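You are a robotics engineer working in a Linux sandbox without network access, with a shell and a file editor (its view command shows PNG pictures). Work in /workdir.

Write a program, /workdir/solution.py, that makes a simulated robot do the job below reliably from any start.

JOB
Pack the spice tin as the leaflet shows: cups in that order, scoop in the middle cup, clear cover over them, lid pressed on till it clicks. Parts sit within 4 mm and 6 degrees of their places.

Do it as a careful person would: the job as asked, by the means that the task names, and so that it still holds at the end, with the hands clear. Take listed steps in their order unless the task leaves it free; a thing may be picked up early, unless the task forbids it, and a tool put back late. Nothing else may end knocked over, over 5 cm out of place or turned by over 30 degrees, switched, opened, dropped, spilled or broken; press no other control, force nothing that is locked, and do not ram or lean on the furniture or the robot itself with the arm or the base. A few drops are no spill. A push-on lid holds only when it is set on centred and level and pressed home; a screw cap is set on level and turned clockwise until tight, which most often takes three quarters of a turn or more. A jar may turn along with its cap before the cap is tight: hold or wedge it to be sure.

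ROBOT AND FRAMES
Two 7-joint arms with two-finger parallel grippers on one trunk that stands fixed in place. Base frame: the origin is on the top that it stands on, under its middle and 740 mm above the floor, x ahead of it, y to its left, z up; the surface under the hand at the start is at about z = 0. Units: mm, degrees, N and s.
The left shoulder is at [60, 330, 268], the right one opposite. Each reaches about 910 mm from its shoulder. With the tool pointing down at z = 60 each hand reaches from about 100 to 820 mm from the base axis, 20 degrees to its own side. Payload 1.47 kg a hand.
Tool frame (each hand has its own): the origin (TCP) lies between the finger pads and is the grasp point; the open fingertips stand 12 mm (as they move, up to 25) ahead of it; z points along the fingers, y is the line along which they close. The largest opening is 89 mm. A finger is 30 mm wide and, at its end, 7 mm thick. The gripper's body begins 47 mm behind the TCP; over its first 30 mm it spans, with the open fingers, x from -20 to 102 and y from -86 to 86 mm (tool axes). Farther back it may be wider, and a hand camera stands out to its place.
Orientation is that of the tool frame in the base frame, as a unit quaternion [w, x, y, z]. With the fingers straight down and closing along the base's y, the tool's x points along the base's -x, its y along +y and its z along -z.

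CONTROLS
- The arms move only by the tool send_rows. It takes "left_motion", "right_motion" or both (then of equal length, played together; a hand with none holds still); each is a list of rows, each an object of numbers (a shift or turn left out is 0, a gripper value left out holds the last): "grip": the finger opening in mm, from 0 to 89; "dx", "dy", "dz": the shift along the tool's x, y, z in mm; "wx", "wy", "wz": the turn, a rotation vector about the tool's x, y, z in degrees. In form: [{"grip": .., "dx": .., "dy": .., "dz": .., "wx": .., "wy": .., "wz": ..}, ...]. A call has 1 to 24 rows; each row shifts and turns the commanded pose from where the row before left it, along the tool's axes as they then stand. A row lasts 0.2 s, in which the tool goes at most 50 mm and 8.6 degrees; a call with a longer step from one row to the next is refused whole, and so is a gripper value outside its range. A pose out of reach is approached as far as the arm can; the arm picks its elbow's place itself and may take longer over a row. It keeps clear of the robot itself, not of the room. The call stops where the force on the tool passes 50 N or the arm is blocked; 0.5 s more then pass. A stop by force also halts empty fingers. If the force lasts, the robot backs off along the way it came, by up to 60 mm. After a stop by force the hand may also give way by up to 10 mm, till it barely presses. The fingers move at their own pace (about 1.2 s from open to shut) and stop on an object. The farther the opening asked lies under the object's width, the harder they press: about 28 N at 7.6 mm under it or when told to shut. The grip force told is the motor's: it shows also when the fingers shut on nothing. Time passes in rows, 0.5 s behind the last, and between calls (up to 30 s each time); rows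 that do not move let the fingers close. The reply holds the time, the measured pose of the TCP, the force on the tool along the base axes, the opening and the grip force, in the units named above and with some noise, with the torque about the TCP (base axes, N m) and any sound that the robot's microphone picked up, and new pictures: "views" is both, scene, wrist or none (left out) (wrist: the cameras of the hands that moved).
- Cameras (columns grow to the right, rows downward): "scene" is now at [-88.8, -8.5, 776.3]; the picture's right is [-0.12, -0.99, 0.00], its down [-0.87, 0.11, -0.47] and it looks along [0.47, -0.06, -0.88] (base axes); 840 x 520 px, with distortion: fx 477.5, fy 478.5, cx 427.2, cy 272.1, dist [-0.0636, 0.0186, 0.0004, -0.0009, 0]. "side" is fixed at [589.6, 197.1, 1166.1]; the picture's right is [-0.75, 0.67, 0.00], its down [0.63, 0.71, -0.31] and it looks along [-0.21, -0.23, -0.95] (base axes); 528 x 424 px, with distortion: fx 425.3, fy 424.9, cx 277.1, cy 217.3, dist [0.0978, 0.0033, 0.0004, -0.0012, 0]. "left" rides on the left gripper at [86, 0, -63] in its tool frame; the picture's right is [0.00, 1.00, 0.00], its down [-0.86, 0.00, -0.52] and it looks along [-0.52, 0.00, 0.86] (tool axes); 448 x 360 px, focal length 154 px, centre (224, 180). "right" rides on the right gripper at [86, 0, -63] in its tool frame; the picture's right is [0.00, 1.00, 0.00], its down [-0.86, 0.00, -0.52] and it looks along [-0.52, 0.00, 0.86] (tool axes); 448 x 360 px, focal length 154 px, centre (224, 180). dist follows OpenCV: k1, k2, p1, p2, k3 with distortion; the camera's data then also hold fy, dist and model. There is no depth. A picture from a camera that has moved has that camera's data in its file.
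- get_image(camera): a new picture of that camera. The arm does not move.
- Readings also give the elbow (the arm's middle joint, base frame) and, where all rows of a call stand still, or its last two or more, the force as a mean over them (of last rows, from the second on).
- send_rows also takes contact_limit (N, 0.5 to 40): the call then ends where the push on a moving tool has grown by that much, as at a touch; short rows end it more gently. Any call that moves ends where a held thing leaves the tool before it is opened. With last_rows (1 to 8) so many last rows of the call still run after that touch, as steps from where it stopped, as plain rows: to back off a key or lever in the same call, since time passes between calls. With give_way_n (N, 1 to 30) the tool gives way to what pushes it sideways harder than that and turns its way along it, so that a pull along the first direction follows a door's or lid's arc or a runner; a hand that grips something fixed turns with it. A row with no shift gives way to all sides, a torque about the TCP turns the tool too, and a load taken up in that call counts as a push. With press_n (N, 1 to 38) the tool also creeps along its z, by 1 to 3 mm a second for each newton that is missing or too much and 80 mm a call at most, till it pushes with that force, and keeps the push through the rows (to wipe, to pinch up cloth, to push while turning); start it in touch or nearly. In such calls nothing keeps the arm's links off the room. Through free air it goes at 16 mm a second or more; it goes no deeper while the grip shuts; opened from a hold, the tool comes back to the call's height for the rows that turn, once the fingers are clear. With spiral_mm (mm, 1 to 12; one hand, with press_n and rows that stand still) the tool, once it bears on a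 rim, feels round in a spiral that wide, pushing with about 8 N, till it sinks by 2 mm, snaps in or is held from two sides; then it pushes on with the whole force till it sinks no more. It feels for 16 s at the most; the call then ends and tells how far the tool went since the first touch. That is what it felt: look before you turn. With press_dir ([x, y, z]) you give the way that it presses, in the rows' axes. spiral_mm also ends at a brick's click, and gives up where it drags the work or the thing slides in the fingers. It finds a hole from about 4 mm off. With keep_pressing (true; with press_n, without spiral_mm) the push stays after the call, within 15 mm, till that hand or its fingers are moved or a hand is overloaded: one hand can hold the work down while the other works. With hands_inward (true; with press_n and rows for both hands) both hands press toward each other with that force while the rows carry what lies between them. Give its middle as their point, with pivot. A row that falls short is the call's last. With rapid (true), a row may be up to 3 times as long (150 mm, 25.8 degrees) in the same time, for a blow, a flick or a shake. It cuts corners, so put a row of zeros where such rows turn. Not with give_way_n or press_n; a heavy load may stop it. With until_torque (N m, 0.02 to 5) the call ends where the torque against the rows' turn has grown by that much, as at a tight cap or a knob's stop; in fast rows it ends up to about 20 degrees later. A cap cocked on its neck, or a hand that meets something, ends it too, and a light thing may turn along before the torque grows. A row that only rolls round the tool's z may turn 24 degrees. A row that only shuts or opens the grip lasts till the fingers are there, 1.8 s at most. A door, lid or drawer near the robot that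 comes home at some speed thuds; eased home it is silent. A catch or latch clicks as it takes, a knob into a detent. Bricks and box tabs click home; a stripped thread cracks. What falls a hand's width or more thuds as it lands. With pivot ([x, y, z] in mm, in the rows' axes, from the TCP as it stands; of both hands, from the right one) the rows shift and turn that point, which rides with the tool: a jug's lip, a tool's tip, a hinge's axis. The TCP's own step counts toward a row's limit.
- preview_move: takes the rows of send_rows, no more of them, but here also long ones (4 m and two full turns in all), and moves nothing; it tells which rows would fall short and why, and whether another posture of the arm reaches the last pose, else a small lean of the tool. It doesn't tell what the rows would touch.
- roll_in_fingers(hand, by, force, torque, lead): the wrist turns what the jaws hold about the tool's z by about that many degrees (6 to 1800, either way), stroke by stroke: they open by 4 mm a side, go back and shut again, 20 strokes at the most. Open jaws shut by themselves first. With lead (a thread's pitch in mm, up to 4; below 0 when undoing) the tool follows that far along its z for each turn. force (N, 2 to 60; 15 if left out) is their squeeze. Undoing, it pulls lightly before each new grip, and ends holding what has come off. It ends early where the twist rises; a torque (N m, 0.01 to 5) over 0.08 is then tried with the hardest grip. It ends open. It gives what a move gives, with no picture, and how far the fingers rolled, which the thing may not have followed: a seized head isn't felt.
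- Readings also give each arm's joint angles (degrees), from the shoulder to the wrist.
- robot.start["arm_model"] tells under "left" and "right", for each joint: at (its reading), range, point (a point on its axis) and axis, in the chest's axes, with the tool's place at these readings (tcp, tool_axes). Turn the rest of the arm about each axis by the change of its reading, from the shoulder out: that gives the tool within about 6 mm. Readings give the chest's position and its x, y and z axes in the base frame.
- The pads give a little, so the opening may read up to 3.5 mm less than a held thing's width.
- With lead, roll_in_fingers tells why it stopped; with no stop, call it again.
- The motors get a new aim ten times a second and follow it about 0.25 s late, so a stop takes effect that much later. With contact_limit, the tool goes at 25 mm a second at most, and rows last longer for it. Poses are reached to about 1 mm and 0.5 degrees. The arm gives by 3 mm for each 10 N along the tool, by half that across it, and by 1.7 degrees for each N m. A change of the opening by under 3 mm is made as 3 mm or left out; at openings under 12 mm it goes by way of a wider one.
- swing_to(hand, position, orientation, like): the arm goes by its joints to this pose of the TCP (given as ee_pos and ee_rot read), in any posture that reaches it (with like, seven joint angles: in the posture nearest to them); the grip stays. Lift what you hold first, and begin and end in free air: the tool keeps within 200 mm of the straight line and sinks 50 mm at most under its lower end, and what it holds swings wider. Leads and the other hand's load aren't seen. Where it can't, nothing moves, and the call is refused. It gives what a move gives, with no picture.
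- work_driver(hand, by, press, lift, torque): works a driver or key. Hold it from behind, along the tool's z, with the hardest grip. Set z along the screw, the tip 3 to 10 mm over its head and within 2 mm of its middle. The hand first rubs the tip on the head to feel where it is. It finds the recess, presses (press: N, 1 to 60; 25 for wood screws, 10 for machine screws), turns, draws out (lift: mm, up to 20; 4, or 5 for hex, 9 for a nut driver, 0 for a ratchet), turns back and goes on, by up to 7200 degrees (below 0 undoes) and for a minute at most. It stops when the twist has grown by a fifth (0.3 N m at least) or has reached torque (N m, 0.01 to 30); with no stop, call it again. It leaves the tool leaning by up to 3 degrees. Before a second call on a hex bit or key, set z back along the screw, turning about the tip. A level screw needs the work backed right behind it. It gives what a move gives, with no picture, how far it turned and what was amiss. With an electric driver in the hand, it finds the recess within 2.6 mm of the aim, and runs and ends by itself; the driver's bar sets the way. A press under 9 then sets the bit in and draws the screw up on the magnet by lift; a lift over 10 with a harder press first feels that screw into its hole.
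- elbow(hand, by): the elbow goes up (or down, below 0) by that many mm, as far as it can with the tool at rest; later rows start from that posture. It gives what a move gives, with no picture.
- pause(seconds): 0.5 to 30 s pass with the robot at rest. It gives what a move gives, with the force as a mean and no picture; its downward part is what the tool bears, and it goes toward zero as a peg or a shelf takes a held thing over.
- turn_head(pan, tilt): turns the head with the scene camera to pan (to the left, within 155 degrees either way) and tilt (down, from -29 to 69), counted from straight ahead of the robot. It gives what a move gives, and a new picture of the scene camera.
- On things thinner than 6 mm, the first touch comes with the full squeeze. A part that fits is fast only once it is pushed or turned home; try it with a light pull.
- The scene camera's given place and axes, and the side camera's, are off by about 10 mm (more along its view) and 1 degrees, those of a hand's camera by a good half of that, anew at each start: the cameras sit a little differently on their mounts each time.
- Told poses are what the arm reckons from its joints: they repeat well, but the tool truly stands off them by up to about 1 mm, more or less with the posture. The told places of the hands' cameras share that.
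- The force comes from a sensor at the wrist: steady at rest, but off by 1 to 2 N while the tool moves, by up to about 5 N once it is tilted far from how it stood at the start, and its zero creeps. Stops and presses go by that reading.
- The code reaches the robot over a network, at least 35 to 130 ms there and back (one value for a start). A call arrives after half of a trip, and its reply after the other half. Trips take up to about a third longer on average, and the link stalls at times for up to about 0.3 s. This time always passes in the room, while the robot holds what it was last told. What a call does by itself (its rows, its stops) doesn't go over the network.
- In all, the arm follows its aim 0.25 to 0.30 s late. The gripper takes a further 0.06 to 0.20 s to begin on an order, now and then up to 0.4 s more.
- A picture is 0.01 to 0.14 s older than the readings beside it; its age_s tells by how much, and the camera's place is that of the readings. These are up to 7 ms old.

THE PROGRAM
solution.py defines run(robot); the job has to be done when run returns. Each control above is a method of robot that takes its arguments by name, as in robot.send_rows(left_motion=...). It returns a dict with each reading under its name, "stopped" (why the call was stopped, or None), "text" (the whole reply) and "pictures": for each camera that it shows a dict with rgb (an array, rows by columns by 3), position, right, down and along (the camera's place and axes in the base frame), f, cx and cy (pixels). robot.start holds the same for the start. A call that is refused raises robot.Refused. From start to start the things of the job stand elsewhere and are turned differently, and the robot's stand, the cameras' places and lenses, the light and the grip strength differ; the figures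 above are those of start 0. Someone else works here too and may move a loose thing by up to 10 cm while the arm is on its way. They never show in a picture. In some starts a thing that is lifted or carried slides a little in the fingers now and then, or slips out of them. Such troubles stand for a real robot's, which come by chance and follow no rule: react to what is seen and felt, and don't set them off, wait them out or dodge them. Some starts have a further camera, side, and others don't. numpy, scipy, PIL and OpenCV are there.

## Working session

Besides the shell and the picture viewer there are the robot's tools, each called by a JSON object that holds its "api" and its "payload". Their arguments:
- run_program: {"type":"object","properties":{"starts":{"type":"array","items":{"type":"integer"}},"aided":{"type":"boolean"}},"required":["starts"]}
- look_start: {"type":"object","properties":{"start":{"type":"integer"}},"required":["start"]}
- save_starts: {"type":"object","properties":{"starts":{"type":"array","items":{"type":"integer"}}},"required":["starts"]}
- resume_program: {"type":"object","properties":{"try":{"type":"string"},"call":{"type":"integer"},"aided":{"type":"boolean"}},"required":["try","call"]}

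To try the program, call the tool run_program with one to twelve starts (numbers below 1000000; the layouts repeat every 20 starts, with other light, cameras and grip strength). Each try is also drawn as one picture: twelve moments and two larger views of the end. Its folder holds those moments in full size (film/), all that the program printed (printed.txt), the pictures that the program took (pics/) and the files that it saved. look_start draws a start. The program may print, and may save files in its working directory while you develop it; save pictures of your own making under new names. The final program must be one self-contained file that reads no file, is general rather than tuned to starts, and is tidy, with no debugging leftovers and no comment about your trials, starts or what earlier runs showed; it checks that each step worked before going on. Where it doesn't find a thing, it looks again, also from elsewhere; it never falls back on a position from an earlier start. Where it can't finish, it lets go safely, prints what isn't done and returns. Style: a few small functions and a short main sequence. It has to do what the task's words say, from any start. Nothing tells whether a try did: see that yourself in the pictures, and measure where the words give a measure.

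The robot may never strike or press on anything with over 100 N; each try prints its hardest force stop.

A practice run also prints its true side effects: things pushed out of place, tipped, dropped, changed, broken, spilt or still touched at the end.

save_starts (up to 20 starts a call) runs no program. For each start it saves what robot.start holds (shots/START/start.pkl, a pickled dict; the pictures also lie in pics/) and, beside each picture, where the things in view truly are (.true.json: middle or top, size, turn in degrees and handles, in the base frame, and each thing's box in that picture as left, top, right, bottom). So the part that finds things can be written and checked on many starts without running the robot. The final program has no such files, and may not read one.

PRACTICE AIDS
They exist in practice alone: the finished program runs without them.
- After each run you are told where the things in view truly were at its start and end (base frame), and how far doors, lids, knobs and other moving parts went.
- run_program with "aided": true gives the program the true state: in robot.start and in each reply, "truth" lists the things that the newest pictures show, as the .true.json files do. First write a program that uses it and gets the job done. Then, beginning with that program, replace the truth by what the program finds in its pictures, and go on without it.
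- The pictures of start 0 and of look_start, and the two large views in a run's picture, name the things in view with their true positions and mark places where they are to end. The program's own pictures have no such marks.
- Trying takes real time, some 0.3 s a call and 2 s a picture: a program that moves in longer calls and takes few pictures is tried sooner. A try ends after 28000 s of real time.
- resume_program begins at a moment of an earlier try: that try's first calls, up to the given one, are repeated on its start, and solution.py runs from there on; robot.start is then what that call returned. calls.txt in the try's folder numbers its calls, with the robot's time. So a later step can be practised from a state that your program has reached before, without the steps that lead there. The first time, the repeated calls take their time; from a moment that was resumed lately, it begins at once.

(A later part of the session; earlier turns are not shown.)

```bash
cd /workdir; cat dev/p_find.py dev/p_task.py
```

```text
def visit(world, spot, height=125):
    """Bring a hand over a spot, as near as it can go."""
    lookout = Grip(88, 88, 0, 0, 0, height)
    for arm in arms_for(world, spot):
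        outward = spot[:2] - arm.base
        above = np.array([*(arm.base + outward * max(1, 205 / np.linalg.norm(outward))), 0, arm.pose[3]])
        options = stances(world, arm, PARTS, above, lookout)
        for _, pose in sorted(options, key=lambda option: option[0] + 0.3 * abs(option[1][3] - arm.pose[3]))[:12:3]:
            make_room(world, arm)
            with suppress(Trouble):
                arm.rise(110)
                travel(world, arm, pose, grip=88)
                return arm
    raise Trouble("no hand gets there to look")


def look_from(world, arm, spot, yaw, z, ahead, aside=0):
    """A list with the picture taken when the spot lies so far ahead of the hand; empty if it cannot get there."""
    pose = np.array([*(spot[:2] - ahead * heading(yaw) - aside * heading(yaw + 90)), z, yaw, 0])
    if clearance(world, [pose], hand_balls(88)) > 25:
        with suppress(Trouble):
            travel(world, arm, pose, grip=88)
            return [arm.look()]
    return []


def vantage_views(world):
    """Pictures of the table from one place after another."""
    for arm in world.arms:
        park(world, arm)
    yield View(world.robot.get_image(camera="scene")["pictures"]["scene"])
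    for arm in world.arms:
        yield arm.look()
    for x, y in ((300, 560), (330, 300), (280, 60), (280, -60), (330, -300), (300, -560)):
        with suppress(Trouble):
            yield visit(world, np.array([x, y, 0, 0]), 280).look()


def search(world, names, missed=()):
    """Look for things all over the table, though not where they were missed or where others stand."""
    spots = table_around(np.array([350, 0, 0, 0]), (320, 850), 4)
    taken = [(spot, PARTS[other].radius) for other, spot in world.spots.items() if other not in names]
    for spot, radius in taken + [(spot, 40) for spot in missed]:
        spots = spots[apart(spots, spot) > radius]
    best = dict.fromkeys(names, -1)
    for view in vantage_views(world):
        for name in names:
            spot, score = glimpse(view, name, spots)
            if score > best[name]:
                best[name], world.spots[name] = score, spot
        if min(best.values()) > 0.5:
            break


def fit_mount(views, tin):
    """The camera's mount and the tin's spot that agree with all these views, and the worst misfit."""
    rim, look = np.array([0, 0, PARTS["tin"].height]), LOOKS["tin"]
    seen = [locate(view, "tin", glimpse(view, "tin", table_around(tin, 100))[0], 15, 32) for view in views]
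    views, seen = [view for view, spot in zip(views, seen) if spot is not None], [spot for spot in seen if spot is not None]
    if len(views) < 3:
        return np.zeros(6), tin, np.inf
    guess = np.array([0, 0, 0, 0, 0, 0, *tin[:2]])
    for _ in range(3):
        local = [(spot[:3] + rim - view.position) @ view.axes for view, spot in zip(views, seen)]

        def misfit(x):
            offsets = [view.set_mount(x[:6]).position + view.axes @ one - rim - [*x[6:], 0] for view, one in zip(views, local)]
            return np.concatenate([*offsets, x[:6] / [16, 16, 24, 1.2, 1.2, 1.2]])

        guess = least_squares(misfit, guess).x
        worst, tin = np.abs(misfit(guess)[:-6]).max(), np.array([*guess[6:], 0, tin[3]])
        seen = [refine(view, look, tin, rise=True)[0] for view in views]
    return guess[:6], tin, worst


def calibrate(world, arm):
    """Look at the tin from several sides to learn how this hand's camera really sits."""
    make_room(world, arm)
    for _ in range(3):
        views = []
        for winding, *where in ((-60, 250, 30, 0), (-75, 140, 25, 45), (-20, 175, 0, -10), (30, 140, 25, -45), (75, 115, 45, 0)):
            tin = world.spots["tin"]
            views += look_from(world, arm, tin, bearing(tin[:2] - arm.base) + arm.sign * winding, *where)
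            if len(views) == 1:
                world.spots["tin"] = glimpse(views[0], "tin", table_around(tin, 120))[0]
        mount, world.spots["tin"], worst = fit_mount(views, world.spots["tin"])
        if worst < 2.5:
            arm.mount = mount
            return views
        search(world, ["tin"])
    raise Trouble(f"the {arm.side} camera does not find the tin")


def survey(world):
    """Find the leaflet, the tin and the parts, and calibrate the hands' cameras."""
    for arm in world.arms:
        arm.follow(at_height(arm.pose, arm.rest[2]), grip=88)
    for arm in world.arms:
        arm.swing_to_rest()
    world.leaflet = find_leaflet([next(vantage_views(world))], np.array([520, 0, 0, 0]), (120, 400, 0, 15), (6, 8, 1, 3))
    search(world, ["tin"])
    views = [view for arm in world.arms for view in calibrate(world, arm)]
    world.leaflet = find_leaflet(views, world.leaflet, (30, 40, 0, 4), (2, 3, 1, 0.8))
    search(world, ORDER)


def see_tin(world, view):
    """Bring the tin's spot up to date; if it has been moved, the cups in it tell how it has turned."""
    old = world.spots["tin"]
    for reach in (6, 110):
        new = locate(view, "tin", old, reach)
        if new is not None:
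            break
    else:
        raise Trouble("the tin does not show")
    world.spots["tin"], cups = new, world.packed & set(RING)
    if apart(new, old) > 8 and cups:
        turned = new + grid((0, 0, 0, 28), (1, 1, 1, 0.5))
        places = {name: placed(np.array([[*(RING_RADIUS * heading(RING[name])), CUP.seat]]), turned)[:, 0] for name in cups}
        scores = sum(edge_score(view, LOOKS[name], np.c_[places[name], turned[:, 3]]) for name in cups)
        world.spots["tin"] = turned[scores.argmax()]
        world.spots.update({name: world.place(name) for name in world.packed})


def see(world, view, name, reach):
    """Bring a part's spot up to date; tells whether it shows in the view."""
    spot = world.spots[name]
    if spot[2]:
        spot = locate(view, name, spot, 10)
    else:
        spot = locate(view, name, glimpse(view, name, table_around(spot, reach))[0], 10, turn=180)
    if spot is not None and not spot[2] and world.in_tin(spot):
        spot = locate(view, name, at_height(spot, CUP.seat), 10)
    if spot is not None:
        world.spots[name] = spot
    return spot is not None


def see_fallen(world, view, name):
    """Look for a part that may lie in the tin or on top of other things."""
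    spot = locate(view, name, at_height(world.spots[name], 22), 110, 24, turn=180)
    if spot is not None and spot[2] < 15:
        spot = locate(view, name, at_height(spot, CUP.seat if world.in_tin(spot) else 0), 15)
    if spot is not None:
        world.spots[name] = spot
    return spot is not None


def see_all_round(world, name):
    """The mouth and axis of a cup that may have toppled, and their score."""
    spot = world.spots[name]
    arm = visit(world, spot, 190)
    views, out = [arm.look()], bearing(spot[:2] - arm.base)
    for winding in sorted((-135, -45, 45, 135), reverse=arm.pose[3] > out):
        views += look_from(world, arm, spot, out + winding, 170, -25)
    rims = [ring(PARTS[other].radius - 0.6, PARTS[other].height, 64)[:, :3] + world.spots[other][:3] for other in {*CUPS, "tin"} - {name}]
    return fit_cup(views, rims, spot)


def sight(world, arm, name):
    """Take a new picture and bring a part and its neighbours up to date; tells whether it shows."""
    view = arm.look()
    near_tin = apart(world.spots[name], world.spots["tin"]) < 190
    if world.in_tin(world.spots[name]) and name != "lid":
        see_tin(world, view)
    for other in ORDER:
        if other != name and other not in world.packed and apart(world.spots[other], arm.position) < 200:
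            see(world, view, other, 45)
    if world.in_tin(world.spots[name]) and name in CUPS:
        for other in world.packed - {name}:
            if see(world, view, other, 0) and not world.in_place(other):
                world.packed.remove(other)
    return see(world, view, name, 110) or (near_tin and see_fallen(world, view, name))


def find(world, name):
    """Look at a part from close by, searching the table if it is not there; gives the arm that sees it."""
    missed = []
    for _ in range(3):
        with suppress(Trouble):
            arm = visit(world, world.spots[name])
            if sight(world, arm, name):
                return arm
        missed.append(world.spots[name])
        search(world, [name], missed)
    world.spots[name] = missed[0]
    raise Trouble(f"the {name} is nowhere to be seen")


def aim(world, move):
    """Bring the open fingers right over the part; gives the pose in which to grip it."""
    name, arm, grip, grasp = move[:4]
    for _ in range(4):
        if not sight(world, arm, name):
            raise Trouble(f"the {name} is no longer there")
        spot = world.spots[name]
        turn = wrap(2 * (spot[3] - grasp[3])) / 2 if grip.along else 0
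        grasp = grasp_pose(spot, grip, grasp[3] + turn, grasp[4])
        if apart(grasp, move.grasp) > 25 or abs(turn) > 20 or clearance(world, [grasp], closing_balls(grip), [name]) < 0:
            raise Trouble(f"the {name} has been moved")
        if np.linalg.norm(hover(grasp)[:3] - arm.position) < 2.5 and abs(turn) < 5:
            return grasp
        arm.go(hover(grasp), step=20)
    raise Trouble(f"the {name} does not keep still")


def pick(world, move, by_sight=True):
    name, arm, grip, grasp = move[:4]
    arm.bad_grasps.append(grasp)
    travel(world, arm, hover(grasp, 35), grip=grip.opening)
    grasp = aim(world, move) if by_sight else grasp
    arm.go(hover(grasp), step=20)
    if not arm.follow(grasp, step=5, contact_limit=5):
        if arm.position[2] > grasp[2] + (4 if by_sight else 12) or not arm.stopped:
            raise Trouble(f"the fingers meet something beside the {name}")
        arm.go(at_height(arm.pose, arm.position[2] + 3))
    arm.grip(grip.width - 12)
    if arm.width < grip.width - 4 or (grip is GRIPS[name] and arm.width > grip.width + 4):
        raise Trouble(f"the fingers have missed the {name}")
    arm.bad_grasps.pop()
    spot = world.spots[name]
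    offset = arm.axes.T @ (spot[:3] - arm.position)
    arm.load = Load(name, grip, np.array([offset[0], -grip.aside, offset[2]]), spot[3] - grasp[3], grasp)
    arm.rise(max(move.over[2], grasp[2] + 15))


def pose_over_place(world, arm):
    """Look at the tin and at the held part; gives the pose that brings the part over its place."""
    name, view = arm.load.name, arm.look()
    if name == "lid" and see(world, view, "cover", 0):
        world.spots["tin"][:2] = world.spots["cover"][:2]
    elif name != "lid":
        see_tin(world, view)
    else:
        raise Trouble("the cover does not show through the lid")
    if name == "scoop":
        see(world, view, "turmeric", 0)
    held = None if name in ("scoop", "cover") else locate(view, name, arm.load_spot(), 8)
    error = world.place(name) - (arm.load_spot() if held is None else held)
    return np.array([*(arm.position[:2] + error[:2]), arm.pose[2], arm.pose[3] + wrap(error[3]) * (name == "scoop"), 0])


def align(world, arm):
    """Correct the hand till two looks agree; gives their mean."""
    pose = pose_over_place(world, arm)
    for _ in range(4):
        arm.go(pose, step=20)
        before, pose = pose, pose_over_place(world, arm)
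        if np.linalg.norm(pose - before) < 3.5:
            return (pose + before) / 2
    raise Trouble(f"the {arm.load.name} does not come over its place")


def lower(arm, pose, z):
    """Go down gently from this pose till the load touches or its foot is at z; gives the height of the foot."""
    arrived = arm.follow(pose, at_height(pose, arm.position[2] + z - arm.load_spot()[2]), step=2.5, contact_limit=3)
    arm.check_load()
    if not (arrived or arm.stopped):
        raise Trouble(f"the {arm.side} hand cannot go down there")
    return arm.load_spot()[2]


def let_go(world, arm, spot):
    world.spots[arm.load.name], wider, arm.load = spot, arm.load.grip.release, None
    arm.grip(arm.width + wider)
    arm.settle()
    arm.follow(at_height(arm.pose, max(arm.pose[2] + 25, 110)), step=10)


def seat(arm):
    """Circle under a light push, so that a cover or lid on the rim slips in; then push a lid till it clicks."""
    way = np.vstack([[0, 0], 2.5 * heading(np.arange(23) * 32.7).T, [0, 0]])
    arm.send([{"dx": dx, "dy": dy} for dx, dy in np.diff(way, axis=0).tolist()], press_n=3)
    for force in (24, 34):
        if arm.load.name == "lid" and arm.load_spot()[2] < PARTS["lid"].seat + 4.5 and not arm.heard_click:
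            arm.send([{}] * 12, press_n=force, give_way_n=2)
    arm.send([{}] * 8, press_n=1, give_way_n=1)
    arm.settle()
    arm.check_load()


def put_in(world, arm):
    """Set the held part down at its place."""
    name = arm.load.name
    fall = PARTS[name].fall if world.packed else 0
    foot = lower(arm, align(world, arm), PARTS[name].seat + (fall or -5))
    if name in ("cover", "lid") and foot < PARTS["tin"].height + 3:
        seat(arm)
    if name == "lid" and not arm.heard_click:
        world.packed.discard("cover")
        raise Trouble("the lid does not click; the cover may ride on the rim")
    if arm.load_spot()[2] > PARTS[name].seat + fall + (2.5 if name == "cover" else 4.5):
        raise Trouble(f"the {name} does not go in")
    let_go(world, arm, world.place(name))


def nudge(world, arm, name):
    """Slide a cup to its place with the fingers spread inside its rim."""
    start, end = (np.array([*spot[:2], 39 + fingertip(26), arm.pose[3], 0]) for spot in (world.spots[name], world.place(name)))
    arm.go(at_height(start, 90), grip=18)
    arm.go(start, step=2.5, contact_limit=3)
    arm.grip(27.5)
    arm.follow(end, step=1, contact_limit=5)
    arm.grip(20)
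    arm.rise(110, step=10)


def twist(world, arm, angle, z=41.3, wide=33):
    """Turn the middle cup, and the scoop with it."""
    yaw = arm.pose[3] + wrap(2 * (world.spots["scoop"][3] - arm.pose[3])) / 2
    start = np.array([*world.spots["turmeric"][:2], z + fingertip(26), yaw, 0])
    arm.go(at_height(start, 80), grip=23)
    arm.go(start, step=2.5, contact_limit=3)
    arm.grip(wide)
    _G["w"] = arm.width
    arm.follow(start + [0, 0, 0, angle, 0])
    arm.grip(24)
    arm.rise(90, step=10)


def set_down(world, arm, pose):
    """Carry the held part over this pose and set it down there."""
    arm.rise(arm.pose[2] + PARTS[arm.load.name].carry - arm.load_spot()[2])
    travel(world, arm, at_height(pose, arm.pose[2]))
    lower(arm, arm.pose, -5)
    let_go(world, arm, at_height(arm.load_spot(), 0))


def recover(world, arm):
    """After trouble: put back what the hand still holds, and get the fingers clear."""
    arm.settle()
    if arm.holds():
        with suppress(Trouble, world.robot.Refused):
            set_down(world, arm, arm.load.origin)
            see_tin(world, visit(world, world.spots["tin"]).look())
    if arm.holds():
        with suppress(Trouble):
            lower(arm, arm.pose, -5)
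    if arm.load:
        world.spots[arm.load.name], arm.load = at_height(arm.load_spot(), 0), None
    arm.grip(arm.width + 10)
    arm.follow(at_height(arm.pose, max(arm.pose[2], 120)), step=10)


def stand_up(world, name):
    """Look at a cup from all sides; if it has toppled, clear the way to it and set it upright in the open."""
    for _ in range(6):
        mouth, axis, score = see_all_round(world, name)
        if score < 0.3 or axis[2] > 0.95:
            return
        world.spots[name] = np.append(mouth - CUP.height / 2 * (axis + [0, 0, 1]), 0)
        move = first_in_reach(world, rescues(world, name, mouth, axis))
        if other := blocker(world, move):
            world.packed.discard(other)
            move = first_in_reach(world, (move for move in plans(world, other) if not move.packs))
        pick(world, move, by_sight=move.name != name)
        set_down(world, move.arm, move.over)


def handle(world, name):
    """Take one step toward getting a part packed, and look at the outcome."""
    arm = find(world, name)
    if name == "cover" or not (world.in_place(name) or name in CUPS and world.misfit(name) < 12):
        move = first_in_reach(world, plans(world, name))
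        pick(world, move)
        if not move.packs:
            return set_down(world, move.arm, move.over)
        travel(world, move.arm, move.over)
        put_in(world, move.arm)
        arm = find(world, name)
    if name in CUPS and 2.3 < world.misfit(name) < 12:
        nudge(world, arm, name)
        find(world, name)
    if world.in_place(name):
        world.packed.add(name)


def attempt(world, step, name):
    """Take a step and tell whether it went through; if not, get the hands clear."""
    try:
        step(world, name)
        return True
    except (Trouble, world.robot.Refused) as trouble:
        print(f"Trying again, as {trouble}.")
    for arm in world.arms:
        if not arm.parked:
            recover(world, arm)
    return False


def pack(world, names):
    """Pack these parts in their order, taking one up again if it is seen out of place."""
    tries = dict.fromkeys(names, 0)
    while name := next((name for name in names if name not in world.packed), None):
        tries[name] += 1
        if tries[name] > 10:
            raise Trouble(f"the {name} does not get to its place")
        if not attempt(world, handle, name) and name in CUPS:
            attempt(world, stand_up, name)


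def run(robot):
    world = World(robot)
    try:
        survey(world)
        for names in (CUPS, ["scoop"], ["cover", "lid"]):
            pack(world, names)
    except (Trouble, robot.Refused) as trouble:
        print(f"Giving up, as {trouble}. Not packed: {', '.join(name for name in ORDER if name not in world.packed)}.")
    for arm in world.arms:
        with suppress(Trouble, robot.Refused):
            park(world, arm)
```

```bash
cd /workdir; cat dev/p_debug.py; cat dev/x_tw.py; cat dev/x_sc.py; cat dev/inject.py dev/x_topple.py; cat dev/mkres.py; cat dev/s25.py
```

```text
import pickle as _pickle, time as _time, traceback as _tb, sys as _sys, builtins as _b
_NAMES = {"lentil": "red lentil cup", "fennel": "fennel seed cup", "cumin": "cumin seed cup", "urad": "urad dal cup", "mustard": "mustard seed cup",
          "chilli": "chilli powder cup", "turmeric": "turmeric cup", "scoop": "brass spice scoop", "cover": "clear inner cover", "lid": "spice tin lid", "tin": "round spice tin"}
_run = run
np.set_printoptions(suppress=True, precision=1, linewidth=200)
_clock, _lines, _G = [0.0, 0], [], {}


def note(*a):
    _lines.append(" ".join(map(str, ("%6.1f #%d" % tuple(_clock), *(round(float(x), 2) if isinstance(x, (float, np.floating)) else x for x in a)))))


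def print(*a):
    note("PRINT", *a)
    if a != _G.get("said"):
        _b.print("#%d" % _clock[1], *(str(x).replace("Trying again, as the", "") for x in a))
    _G["said"] = a


def _true(name):
    t = _G["spy"].T.get(_NAMES[name])
    if t is None:
        return np.full(4, np.nan)
    return np.array([*(t["centre"][:2] - (9 * heading(t["yaw"]) if name == "scoop" else 0 * heading(0))), t["foot_top_z"][0], t["yaw"] if name == "scoop" else 0.])


def _err(name, spot):
    e = spot - _true(name)
    e[3] = wrap(e[3]) if name == "scoop" else 0
    return e


def _tilt(name):
    return (_G["spy"].T.get(_NAMES[name]) or {}).get("tilt")


class _Spy:
    def __init__(self, robot):
        self._r, self.start, self.Refused, self.T, self.log, self.last = robot, robot.start, robot.Refused, {}, [], robot.start
        self._see(robot.start, "start")

    def _see(self, rep, what):
        if "t" in rep:
            _clock[0] = rep["t"]; self.last = rep
        truth = rep.get("truth") or []
        for t in truth:
            old = self.T.get(t["name"])
            if old and old["foot_top_z"][0] < 3 and t["foot_top_z"][0] < 3 and np.hypot(*(np.subtract(old["centre"], t["centre"])[:2])) > 3:
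                note("TRUTH moved", t["name"], old["centre"], t["centre"], old["yaw"], t["yaw"])
            self.T[t["name"]] = t
        if rep.get("heard"):
            note("HEARD", rep["heard"])
        if rep.get("stopped") and "as much as was asked" not in rep["stopped"]:
            note("STOPPED", rep["stopped"][:150], rep.get("left_ee_pos"), rep.get("right_ee_pos"))
        f, tag, name = _sys._getframe(), [], ""
        while f:
            if f.f_code.co_name in ("align", "aim", "find", "search", "calibrate", "survey") or f.f_code.co_name.startswith("look_") and f.f_code.co_name != "look_from":
                tag.append(f.f_code.co_name); name = name or f.f_locals.get("name", "")
            f = f.f_back
        for cam, pic in (rep.get("pictures") or {}).items():
            w = _G.get("world")
            mount = next((a.mount for a in w.arms if a.side == cam), np.zeros(6)) if w else np.zeros(6)
            self.log.append(dict(tag=((tag or ["start"])[0] + " " + name).strip(), cam=cam, pic=pic, call=_clock[1], truth={t["name"]: t for t in truth}, used=mount.copy(),
                                 spots={k: v.copy() for k, v in w.spots.items()} if w else {},
                                 state={k: v for k, v in self.last.items() if k not in ("pictures", "truth", "text", "arm_model")}))

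    def __getattr__(self, name):
        def call(**k):
            _clock[1] += 1
            rep = getattr(self._r, name)(**k)
            if name == "preview_move" and "short" in rep["text"]:
                note("preview:", rep["text"][:150])
            self._see(rep, name)
            if name == "send_rows" and "out of reach" in rep["text"]:
                note("SHORT", [l for l in rep["text"].split("\n") if "out of reach" in l][0][50:200])
            if name == "send_rows" and "press_n" in k:
                side = "left" if "left_motion" in k else "right"
                note("press", {a: b for a, b in k.items() if "motion" not in a}, rep[side + "_ee_pos"], rep[side + "_ft_force"], rep[side + "_width"], rep["stopped"], [l for l in rep["text"].split("\n") if "spiral" in l or "touch" in l])
            return rep
        return call


def _wrap(holder, fn, report):
    old = holder[fn] if isinstance(holder, dict) else getattr(holder, fn)

    def new(*a, **k):
        r = old(*a, **k)
        try:
            report(r, *a, **k)
        except Exception:
            note("DEBUG FAILED", fn, _tb.format_exc()[-300:])
        return r
    holder.__setitem__(fn, new) if isinstance(holder, dict) else setattr(holder, fn, new)


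_g = globals()
_wrap(World, "__init__", lambda r, w, robot: _G.update(world=w))
_wrap(Arm, "follow", lambda r, arm, *way, **k: note("  follow", arm.side, way[-1], "" if r else "FAILED", "miss", arm.position - way[-1][:3], arm.width))
_wrap(Arm, "grip", lambda r, arm, w: note("  grip", w, arm.width))
_wrap(_g, "fit_mount", lambda r, views, tin: note("MOUNT", len(views), r[0], "tin err", _err("tin", r[1]), "worst", r[2]))
_wrap(_g, "search", lambda r, w, names, missed=(): note("SEARCH", {n: round(float(np.linalg.norm(_err(n, w.spots[n])[:2]))) if _NAMES[n] in _G["spy"].T else None for n in names}))
_wrap(_g, "sight", lambda r, w, arm, name: note("sight", name, r, w.spots[name], "err", _err(name, w.spots[name]), "tilt", _tilt(name),
                                                *(("off place", w.spots[name] - w.place(name)) if w.in_tin(w.spots[name]) else ())))
_wrap(_g, "see_all_round", lambda r, w, name: note("ALLROUND", name, "err", r[0] - 20 * r[1] - _G["spy"].T[_NAMES[name]]["centre"], "mouth", r[0], "tilt", np.degrees(np.arccos(r[1][2])), _tilt(name), "head", bearing(r[1]), "score", r[2]))
_wrap(_g, "first_in_reach", lambda m, w, options: note("PLAN", m.name, m.arm.side, m.grip.width, m.grasp, m.over, "packs" if m.packs else "ASIDE"))
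_wrap(_g, "lower", lambda r, arm, pose, z: note("lower", arm.load.name, z, r, arm.reply[arm.side + "_ft_force"], arm.reply[arm.side + "_torque"]))
_wrap(_g, "locate", lambda r, view, name, spot, reach, rise=0, turn=0: _sys._getframe(2).f_code.co_name in ("pose_over_place", "see_tin") and note("  held" if name != "tin" else "  tin", name, None if r is None else (_err(name, r), r - spot), _tilt(name)))
_wrap(_g, "nudge", lambda r, w, arm, name: note("NUDGE", name))
_wrap(_g, "see_fallen", lambda r, w, view, name: note("FALLEN", name, r, w.spots[name], _true(name), _tilt(name)))


_wrap(Arm, "lift_elbow", lambda r, arm: arm.reply[arm.side + "_elbow"][2] < 470 and note("  elbow stays low", arm.reply[arm.side + "_elbow"]))


def _report():
    tin, out, bad = _true("tin"), [], False
    w = _G["world"]
    w.spots["tin"] = np.array([*tin[:3], w.spots["tin"][3]])
    w.spots["turmeric"] = w.spots["tin"]
    for name in ORDER:
        e = _true(name) - w.place(name)
        out.append("%s %.1f" % (name[:3], np.linalg.norm(e[:2])) + (" z%+.0f" % e[2] if abs(e[2]) > 1.5 else "") + (" %+.0fdeg" % wrap(e[3]) if name == "scoop" else ""))
        bad |= not (np.linalg.norm(e[:2]) < 4 and abs(e[2]) < 2 and (name != "scoop" or abs(wrap(e[3])) < 6))
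    print("BAD" if bad else "GOOD", ", ".join(out), "turn %.0f" % w.spots["tin"][3])


def run(robot):
    spy = _G["spy"] = _Spy(robot)
    try:
        _run(spy)
        spy.get_image(camera="scene")
        _report()
    except Exception:
        print(_tb.format_exc())
    for e in spy.log:
        e["pic"] = {k: v for k, v in e["pic"].items() if k != "rgb"} | {"png": cv2.imencode(".png", e["pic"]["rgb"])[1].tobytes()}
    _pickle.dump(spy.log, open("log.pkl", "wb"))
    open("notes.txt", "w").write("\n".join(_lines) + "\n")
    _b.print("END t %.0f cpu %.1f" % (_clock[0], _time.process_time()))


def look_askew(world, arm):
    for turn in sorted((45, -45), key=lambda turn: abs(wrap(turn - arm.pose[3]))):
        for view in look_from(world, arm, world.spots["turmeric"], arm.pose[3] + wrap(turn - arm.pose[3]), 72, 40):
            r = locate(view, "scoop", world.place("scoop"), 10, turn=30)
            see(world, view, "turmeric", 0)
            if r is not None:
                world.spots["scoop"] = r
            return "%d:" % turn + ("None" if r is None else "%s" % _err("scoop", r)[[0, 1, 3]])


def resumed(world):
    arm = find(world, "scoop")
    move = first_in_reach(world, plans(world, "scoop"))
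    arm = move.arm
    pick(world, move)
    travel(world, arm, move.over)
    put_in(world, arm)
    look_askew(world, arm)
    for k, (z, wide) in enumerate(list(product((41.3, 40), (30, 33, 36))) * 2):
        angle = 10 * (-1 if wrap(_true("scoop")[3] + 90) > 0 else 1)
        before, c = _true("scoop"), _true("turmeric")
        try:
            twist(world, arm, angle, z, wide)
        except Trouble as trouble:
            _b.print(trouble)
            recover(world, arm)
        seen = look_askew(world, arm)
        s, d = _true("scoop"), _true("turmeric")
        _b.print(z, wide, _G.get("w"), "twist %+d: %+.0f cup moved %.0f off %s seen %s" % (angle, wrap(s - before)[3], apart(c, d), (s[:2] + 9 * heading(s[3]) - d[:2]).round(), seen))
_report = lambda: None


def look_askew(world, arm):
    out = []
    for turn in sorted((45, -45, 135, -135), key=lambda turn: abs(wrap(turn - arm.pose[3]))):
        spot = world.spots["turmeric"]
        if len(out) < 2:
            for view in look_from(world, arm, spot, arm.pose[3] + wrap(turn - arm.pose[3]), 72, 40):
                r = locate(view, "scoop", world.place("scoop"), 10)
                see(world, view, "turmeric", 0)
                out.append("%d:" % turn + ("None" if r is None else "%+.0f" % _err("scoop", r)[3]))
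    return " ".join(out)


def state():
    s, c = _true("scoop"), _true("turmeric")
    return "(%+.0f %+.0f %+.0fd)" % (*(s[:2] + 9 * heading(s[3]) - c[:2]), wrap(s[3] + 90))


def resumed(world):
    rng = np.random.default_rng(1)
    home = world.spots["scoop"].copy()
    for k in range(CYCLES):
        try:
            arm = find(world, "scoop")
            move = first_in_reach(world, plans(world, "scoop"))
            arm = move.arm
            pick(world, move)
            if not move.packs:
                set_down(world, arm, move.over)
                continue
            travel(world, arm, move.over)
            c0 = _true("turmeric"), _G["spy"].T[_NAMES["turmeric"]]["yaw"]
            put_in(world, arm)
            held = wrap(_true("scoop")[3] + 90)
            back = arm.pose.copy()
            seen = look_askew(world, arm)
            line = "%s held %+.0f %s cup %+.0fd seen %s" % (arm.side[0], held, state(), wrap(_G["spy"].T[_NAMES["turmeric"]]["yaw"] - c0[1]), seen)
            if k % 2:
                angle, before, c = rng.choice([-12, -6, 6, 12]), _true("scoop"), _true("turmeric")
                twist(world, arm, angle)
                seen = look_askew(world, arm)
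                line += " | twist %+d: %+.0f cup moved %.0f seen %s" % (angle, wrap(_true("scoop") - before)[3], apart(c, _true("turmeric")), seen)
            s, c = _true("scoop"), _true("turmeric")
            pose = np.array([*(s[:2] + 9 * heading(s[3]) + c[:2]) / 2, 38.5 + fingertip(19.6), back[3] + wrap(2 * (s[3] - back[3])) / 2, 0])
            arm.go(at_height(arm.pose, 90), at_height(pose, 85), grip=24)
            arm.follow(pose, step=2.5, contact_limit=3)
            arm.grip(8)
            _b.print(line, "| out %.0f" % arm.width)
            if arm.width < 15:
                break
            arm.rise(100)
            end = np.array([*home[:2] + rng.uniform(-15, 15, 2), 100, bearing(home[:2] - arm.base) + rng.uniform(-90, 90), 0])
            travel(world, arm, end)
            arm.follow(at_height(end, 34.5), step=10)
            arm.grip(30)
            arm.rise(110)
            world.spots["scoop"] = at_height(end[:4], 0)
        except Trouble as trouble:
            _b.print(trouble)
            recover(world, arm)
_report = lambda: None
CYCLES = 8


_travel0, _rng = travel, None


class _Done(Exception):
    pass


def _drop(world, arm, end):
    way = next(routes(world, arm, arm.pose, end, arm.width, arm.load.name))
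    poses = between([arm.pose, *way], 30, 6.5)
    near = [k for k, p in enumerate(poses) if apart(p, world.spots["tin"]) < 135] or [0]
    k = max(near[_rng.integers(len(near))] - 1, 0)
    first = max(k - 12, 0)
    if first:
        arm.go(*poses[:first], step=31)
    rows = arm.rows(poses[first:k + 2])
    rows[k - first]["grip"] = arm.width + 10.
    arm.send(rows)
    arm.grip(arm.load.grip.width - 12)
    arm.settle()
    arm.look()
    name = arm.load.name
    _b.print("DROP", name, "at r %.0f" % apart(poses[k], world.spots["tin"]), "-> r %.0f" % apart(_true(name), _true("tin")), "away %.0f" % apart(_true(name), arm.position),
             "z", _G["spy"].T[_NAMES[name]]["centre"][2], "tilt", _tilt(name))


def travel(world, arm, end, grip=None):
    global _rng
    if _rng is None:
        _rng = np.random.default_rng(int(abs(world.robot.start["left_ee_pos"][0]) * 1000 + abs(world.robot.start["right_ee_pos"][1]) * 10))
        _G["first"], _G["drops"] = _rng.integers(7), 0
    if arm.load and arm.load.name in DROPPED and ORDER.index(arm.load.name) >= _G["first"] and world.in_tin(end) and _G["drops"] < MOST and _rng.random() < CHANCE:
        _G["drops"] += 1
        _drop(world, arm, end)
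        after_drop(world, arm)
        arm.check_load()
    return _travel0(world, arm, end, grip)


def after_drop(world, arm):
    pass


DROPPED, MOST, CHANCE = CUPS, 7, 1


def after_drop(world, arm):
    if _tilt(arm.load.name) > 15:
        _G["drops"] = 99
# mkres.py run:call ... -> x_res.py (world state for resume_program)
from vis import *
out={}
for a in sys.argv[1:]:
    r,c=a.split(':'); c=int(c)
    for b,L in runs(r):
        e=[e for e in L if e['call']>c][0]
        mounts={cam:[x['used'].tolist() for x in L if x['cam']==cam and x['call']<=e['call']][-1] for cam in('left','right')}
        for cam in mounts:
            later=[x['used'].tolist() for x in L if x['cam']==cam and x['used'].any()]
            if later: mounts[cam]=later[-1]
        lf=e['T']['leaflet']; yaw=lf['yaw']+90
        t=float([l.split()[1] for l in open('/workdir/runs/%s/calls.txt'%b) if l.split()[0]==str(c)][0])
        out[t]=dict(spots={k:v.tolist() for k,v in e['spots'].items()},mounts=mounts,leaflet=[*(np.array(lf['centre'][:2])-FRONT*heading(yaw)).tolist(),0,yaw] if (FRONT:=103) else 0)
open('/workdir/dev/x_res.py','w').write('''

_STATES = %r


def _run(robot):
    robot.start["arm_model"] = {"left": {"point": [[60, 330, 0]]}, "right": {"point": [[60, -330, 0]]}}
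    state = _STATES[min(_STATES, key=lambda t: abs(t - robot.start["t"]))]
    world = World(robot)
    world.spots, world.leaflet = {k: np.array(v) for k, v in state["spots"].items()}, np.array(state["leaflet"])
    world.packed = {name for name in ORDER[:-1] if world.in_place(name)}
    for arm in world.arms:
        arm.mount = np.array(state["mounts"][arm.side])
        arm.parked = apart(arm.pose, arm.rest) < 20
    resumed(world)
'''%out)
print({t:s['leaflet'] for t,s in out.items()})
from s24 import *
if not os.path.exists('/tmp/st.pkl'):
    T=[]
    for b,L in runs('029*','03[0-3]*','039*','04[0-6]*'):
        for e in L:
            if e['tag']=='aim scoop' and e['T']['scoop']['foot_top_z'][0]<1 and e['state'][e['cam']+'_ee_pos'][2]<90: T.append(e)
    pickle.dump(T,open('/tmp/st.pkl','wb'))
T=pickle.load(open('/tmp/st.pkl','rb'))
base=LOOKS['scoop']
def wide_line(i,o,u): return bright_line(i,o,u)
V={'now':base.edges,
 'line9':{bright_line:ring(9,10,24),even_brass_inside:HANDLE},
 'line9z10.7':{bright_line:ring(9,10.7,24),even_brass_inside:HANDLE},
 'both':{bright_line:ring(9,10,24),darker_inside:ring(8.2,9.7,24),even_brass_inside:HANDLE},
 'out':{lighter_inside:ring(9.8,10,24),even_brass_inside:HANDLE},
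 'in+out':{lighter_inside:ring(9.8,10,24),darker_inside:ring(8.2,9.7,24),even_brass_inside:HANDLE},
 'handle':{even_brass_inside:HANDLE},
}
sets={'cup':[(view(e),tspot(e['T']['scoop'],'scoop'),e['run'][-2:]+str(np.sign(tyaw(e)))) for e in S],'table':[(view(e),tspot(e['T']['scoop'],'scoop'),e['run']) for e in T]}
for k,ed in V.items():
    LOOKS['scoop']=look=base._replace(edges=ed,enough=0)
    out=k.ljust(11)
    for n,D in sets.items():
        R={}
        for v,s,g in D:
            r=locate(v,'scoop',s+[1,1,0,3],6)
            if r is not None: R.setdefault(g,[]).append([wrap(r[3]-s[3]),apart(r,s),edge_score(v,look,r[None])[0]])
        w=np.concatenate([[1/len(x)]*len(x) for x in R.values()]); R=np.vstack(list(R.values())); m=np.average(R[:,0],weights=w)
        out+=' | %s n%d yaw %+.1f rms %.1f max %.1f pos %.1f score %.2f/%.2f'%(n,len(R),m,np.sqrt(np.average(R[:,0]**2,weights=w)),np.abs(R[:,0]).max(),np.median(R[:,1]),R[:,2].min(),np.median(R[:,2]))
    print(out,flush=True)
```

```bash
cd /workdir; cat dev/ed.py; cat dev/logs.py; cat dev/vis.py
```

```text
def sub(f,a,b):
    s=open(f).read(); assert s.count(a)==1,(f,a,s.count(a)); open(f,'w').write(s.replace(a,b))
def block(f,a,b,new):
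    s=open(f).read(); i=s.index(a); j=s.index(b,i+1) if b else len(s); open(f,'w').write(s[:i]+new+s[j:])
import pickle,glob,cv2,numpy as np,sys
def load(run):
    f=glob.glob(f'/workdir/runs/{run}*/log.pkl')[0] if not run.endswith('.pkl') else run
    L=pickle.load(open(f,'rb'))
    for e in L: e['pic']['rgb']=cv2.imdecode(np.frombuffer(e['pic'].pop('png'),np.uint8),1)
    return L
def mont(ims,cols,out,sc=1,labels=None):
    ims=[cv2.resize(np.ascontiguousarray(i),None,fx=sc,fy=sc,interpolation=cv2.INTER_CUBIC if sc>=1 else cv2.INTER_AREA) for i in ims]
    if labels:
        for i,l in zip(ims,labels): cv2.putText(i,l,(3,14),0,0.45,(0,255,255),1)
    H=max(i.shape[0] for i in ims);W=max(i.shape[1] for i in ims)
    ims=[cv2.copyMakeBorder(i,0,H-i.shape[0],0,W-i.shape[1],0) for i in ims]
    while len(ims)%cols: ims.append(ims[0]*0)
    cv2.imwrite(out,np.vstack([np.hstack(ims[i:i+cols]) for i in range(0,len(ims),cols)]))
if __name__=='__main__':
    # logs.py run scale cols call,call,...|tagprefix
    L=load(sys.argv[1])
    if len(sys.argv)==2: print([(e['call'],e['tag'],e['cam'][0]) for e in L]); sys.exit()
    sel=sys.argv[4].split(',')
    E=[e for e in L if str(e['call']) in sel or any(not s.isdigit() and e['tag'].startswith(s) for s in sel)]
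    mont([e['pic']['rgb'][::-1,::-1,::-1] if e['cam']!='scene' else e['pic']['rgb'][:,:,::-1] for e in E],int(sys.argv[3]),'/workdir/view/a.png',float(sys.argv[2]),['%d %s'%(e['call'],e['tag']) for e in E])
import sys,glob,os; sys.path.insert(0,'/workdir/dev')
import data as _d
from data import load,mont,NAMES
exec(open('/workdir/dev/p_head.py').read()+open('/workdir/dev/p_see.py').read())
np.set_printoptions(suppress=True,precision=2,linewidth=170)
def runs(*pats):
    for pat in pats:
      for d in sorted(glob.glob('/workdir/runs/'+pat)):
        b=os.path.basename(d)
        if not os.path.exists(d+'/log.pkl'): continue
        if b<'013': yield from _d.runs(b); continue
        L=load(d+'/log.pkl'); T={}
        for e in L:
            T.update(e['truth']); e['T']={k:T[v] for k,v in NAMES.items() if v in T}; e['T']['leaflet']=T.get('leaflet'); e['mount']=e['used']; e['run']=b
        yield b,L
def tspot(t,name): 
    return np.array([*(t['centre'][:2]-(9*heading(t['yaw']) if name=='scoop' else 0*heading(0))),t['foot_top_z'][0],t['yaw'] if name=='scoop' else 0.])
def view(e): return View(e['pic'],e['mount'][:6])
def tyaw(e): return Rotation.from_quat(np.roll(e['state'][e['cam']+'_ee_rot'],-1)).as_euler('ZYX',degrees=True)[0]
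def px(v,P):
    q=(P-v.position)@v.axes; return q[:,:2]/q[:,2:]*v.picture['f']+[v.picture['cx'],v.picture['cy']]
def crop(e,v,P,k,size=240,marks=()):
    c=px(v,np.array([P[:3]]))[0]; s=size/(2*k)
    M=np.array([[-s,0,size/2+s*c[0]],[0,-s,size/2+s*c[1]]]); im=cv2.warpAffine(np.ascontiguousarray(e['pic']['rgb'][:,:,::-1]),M,(size,size),flags=cv2.INTER_CUBIC)
    for Q,col in marks:
        for u in px(v,Q): cv2.circle(im,tuple(int(round(x)) for x in M@[*u,1]),1,col,-1)
    return im
```

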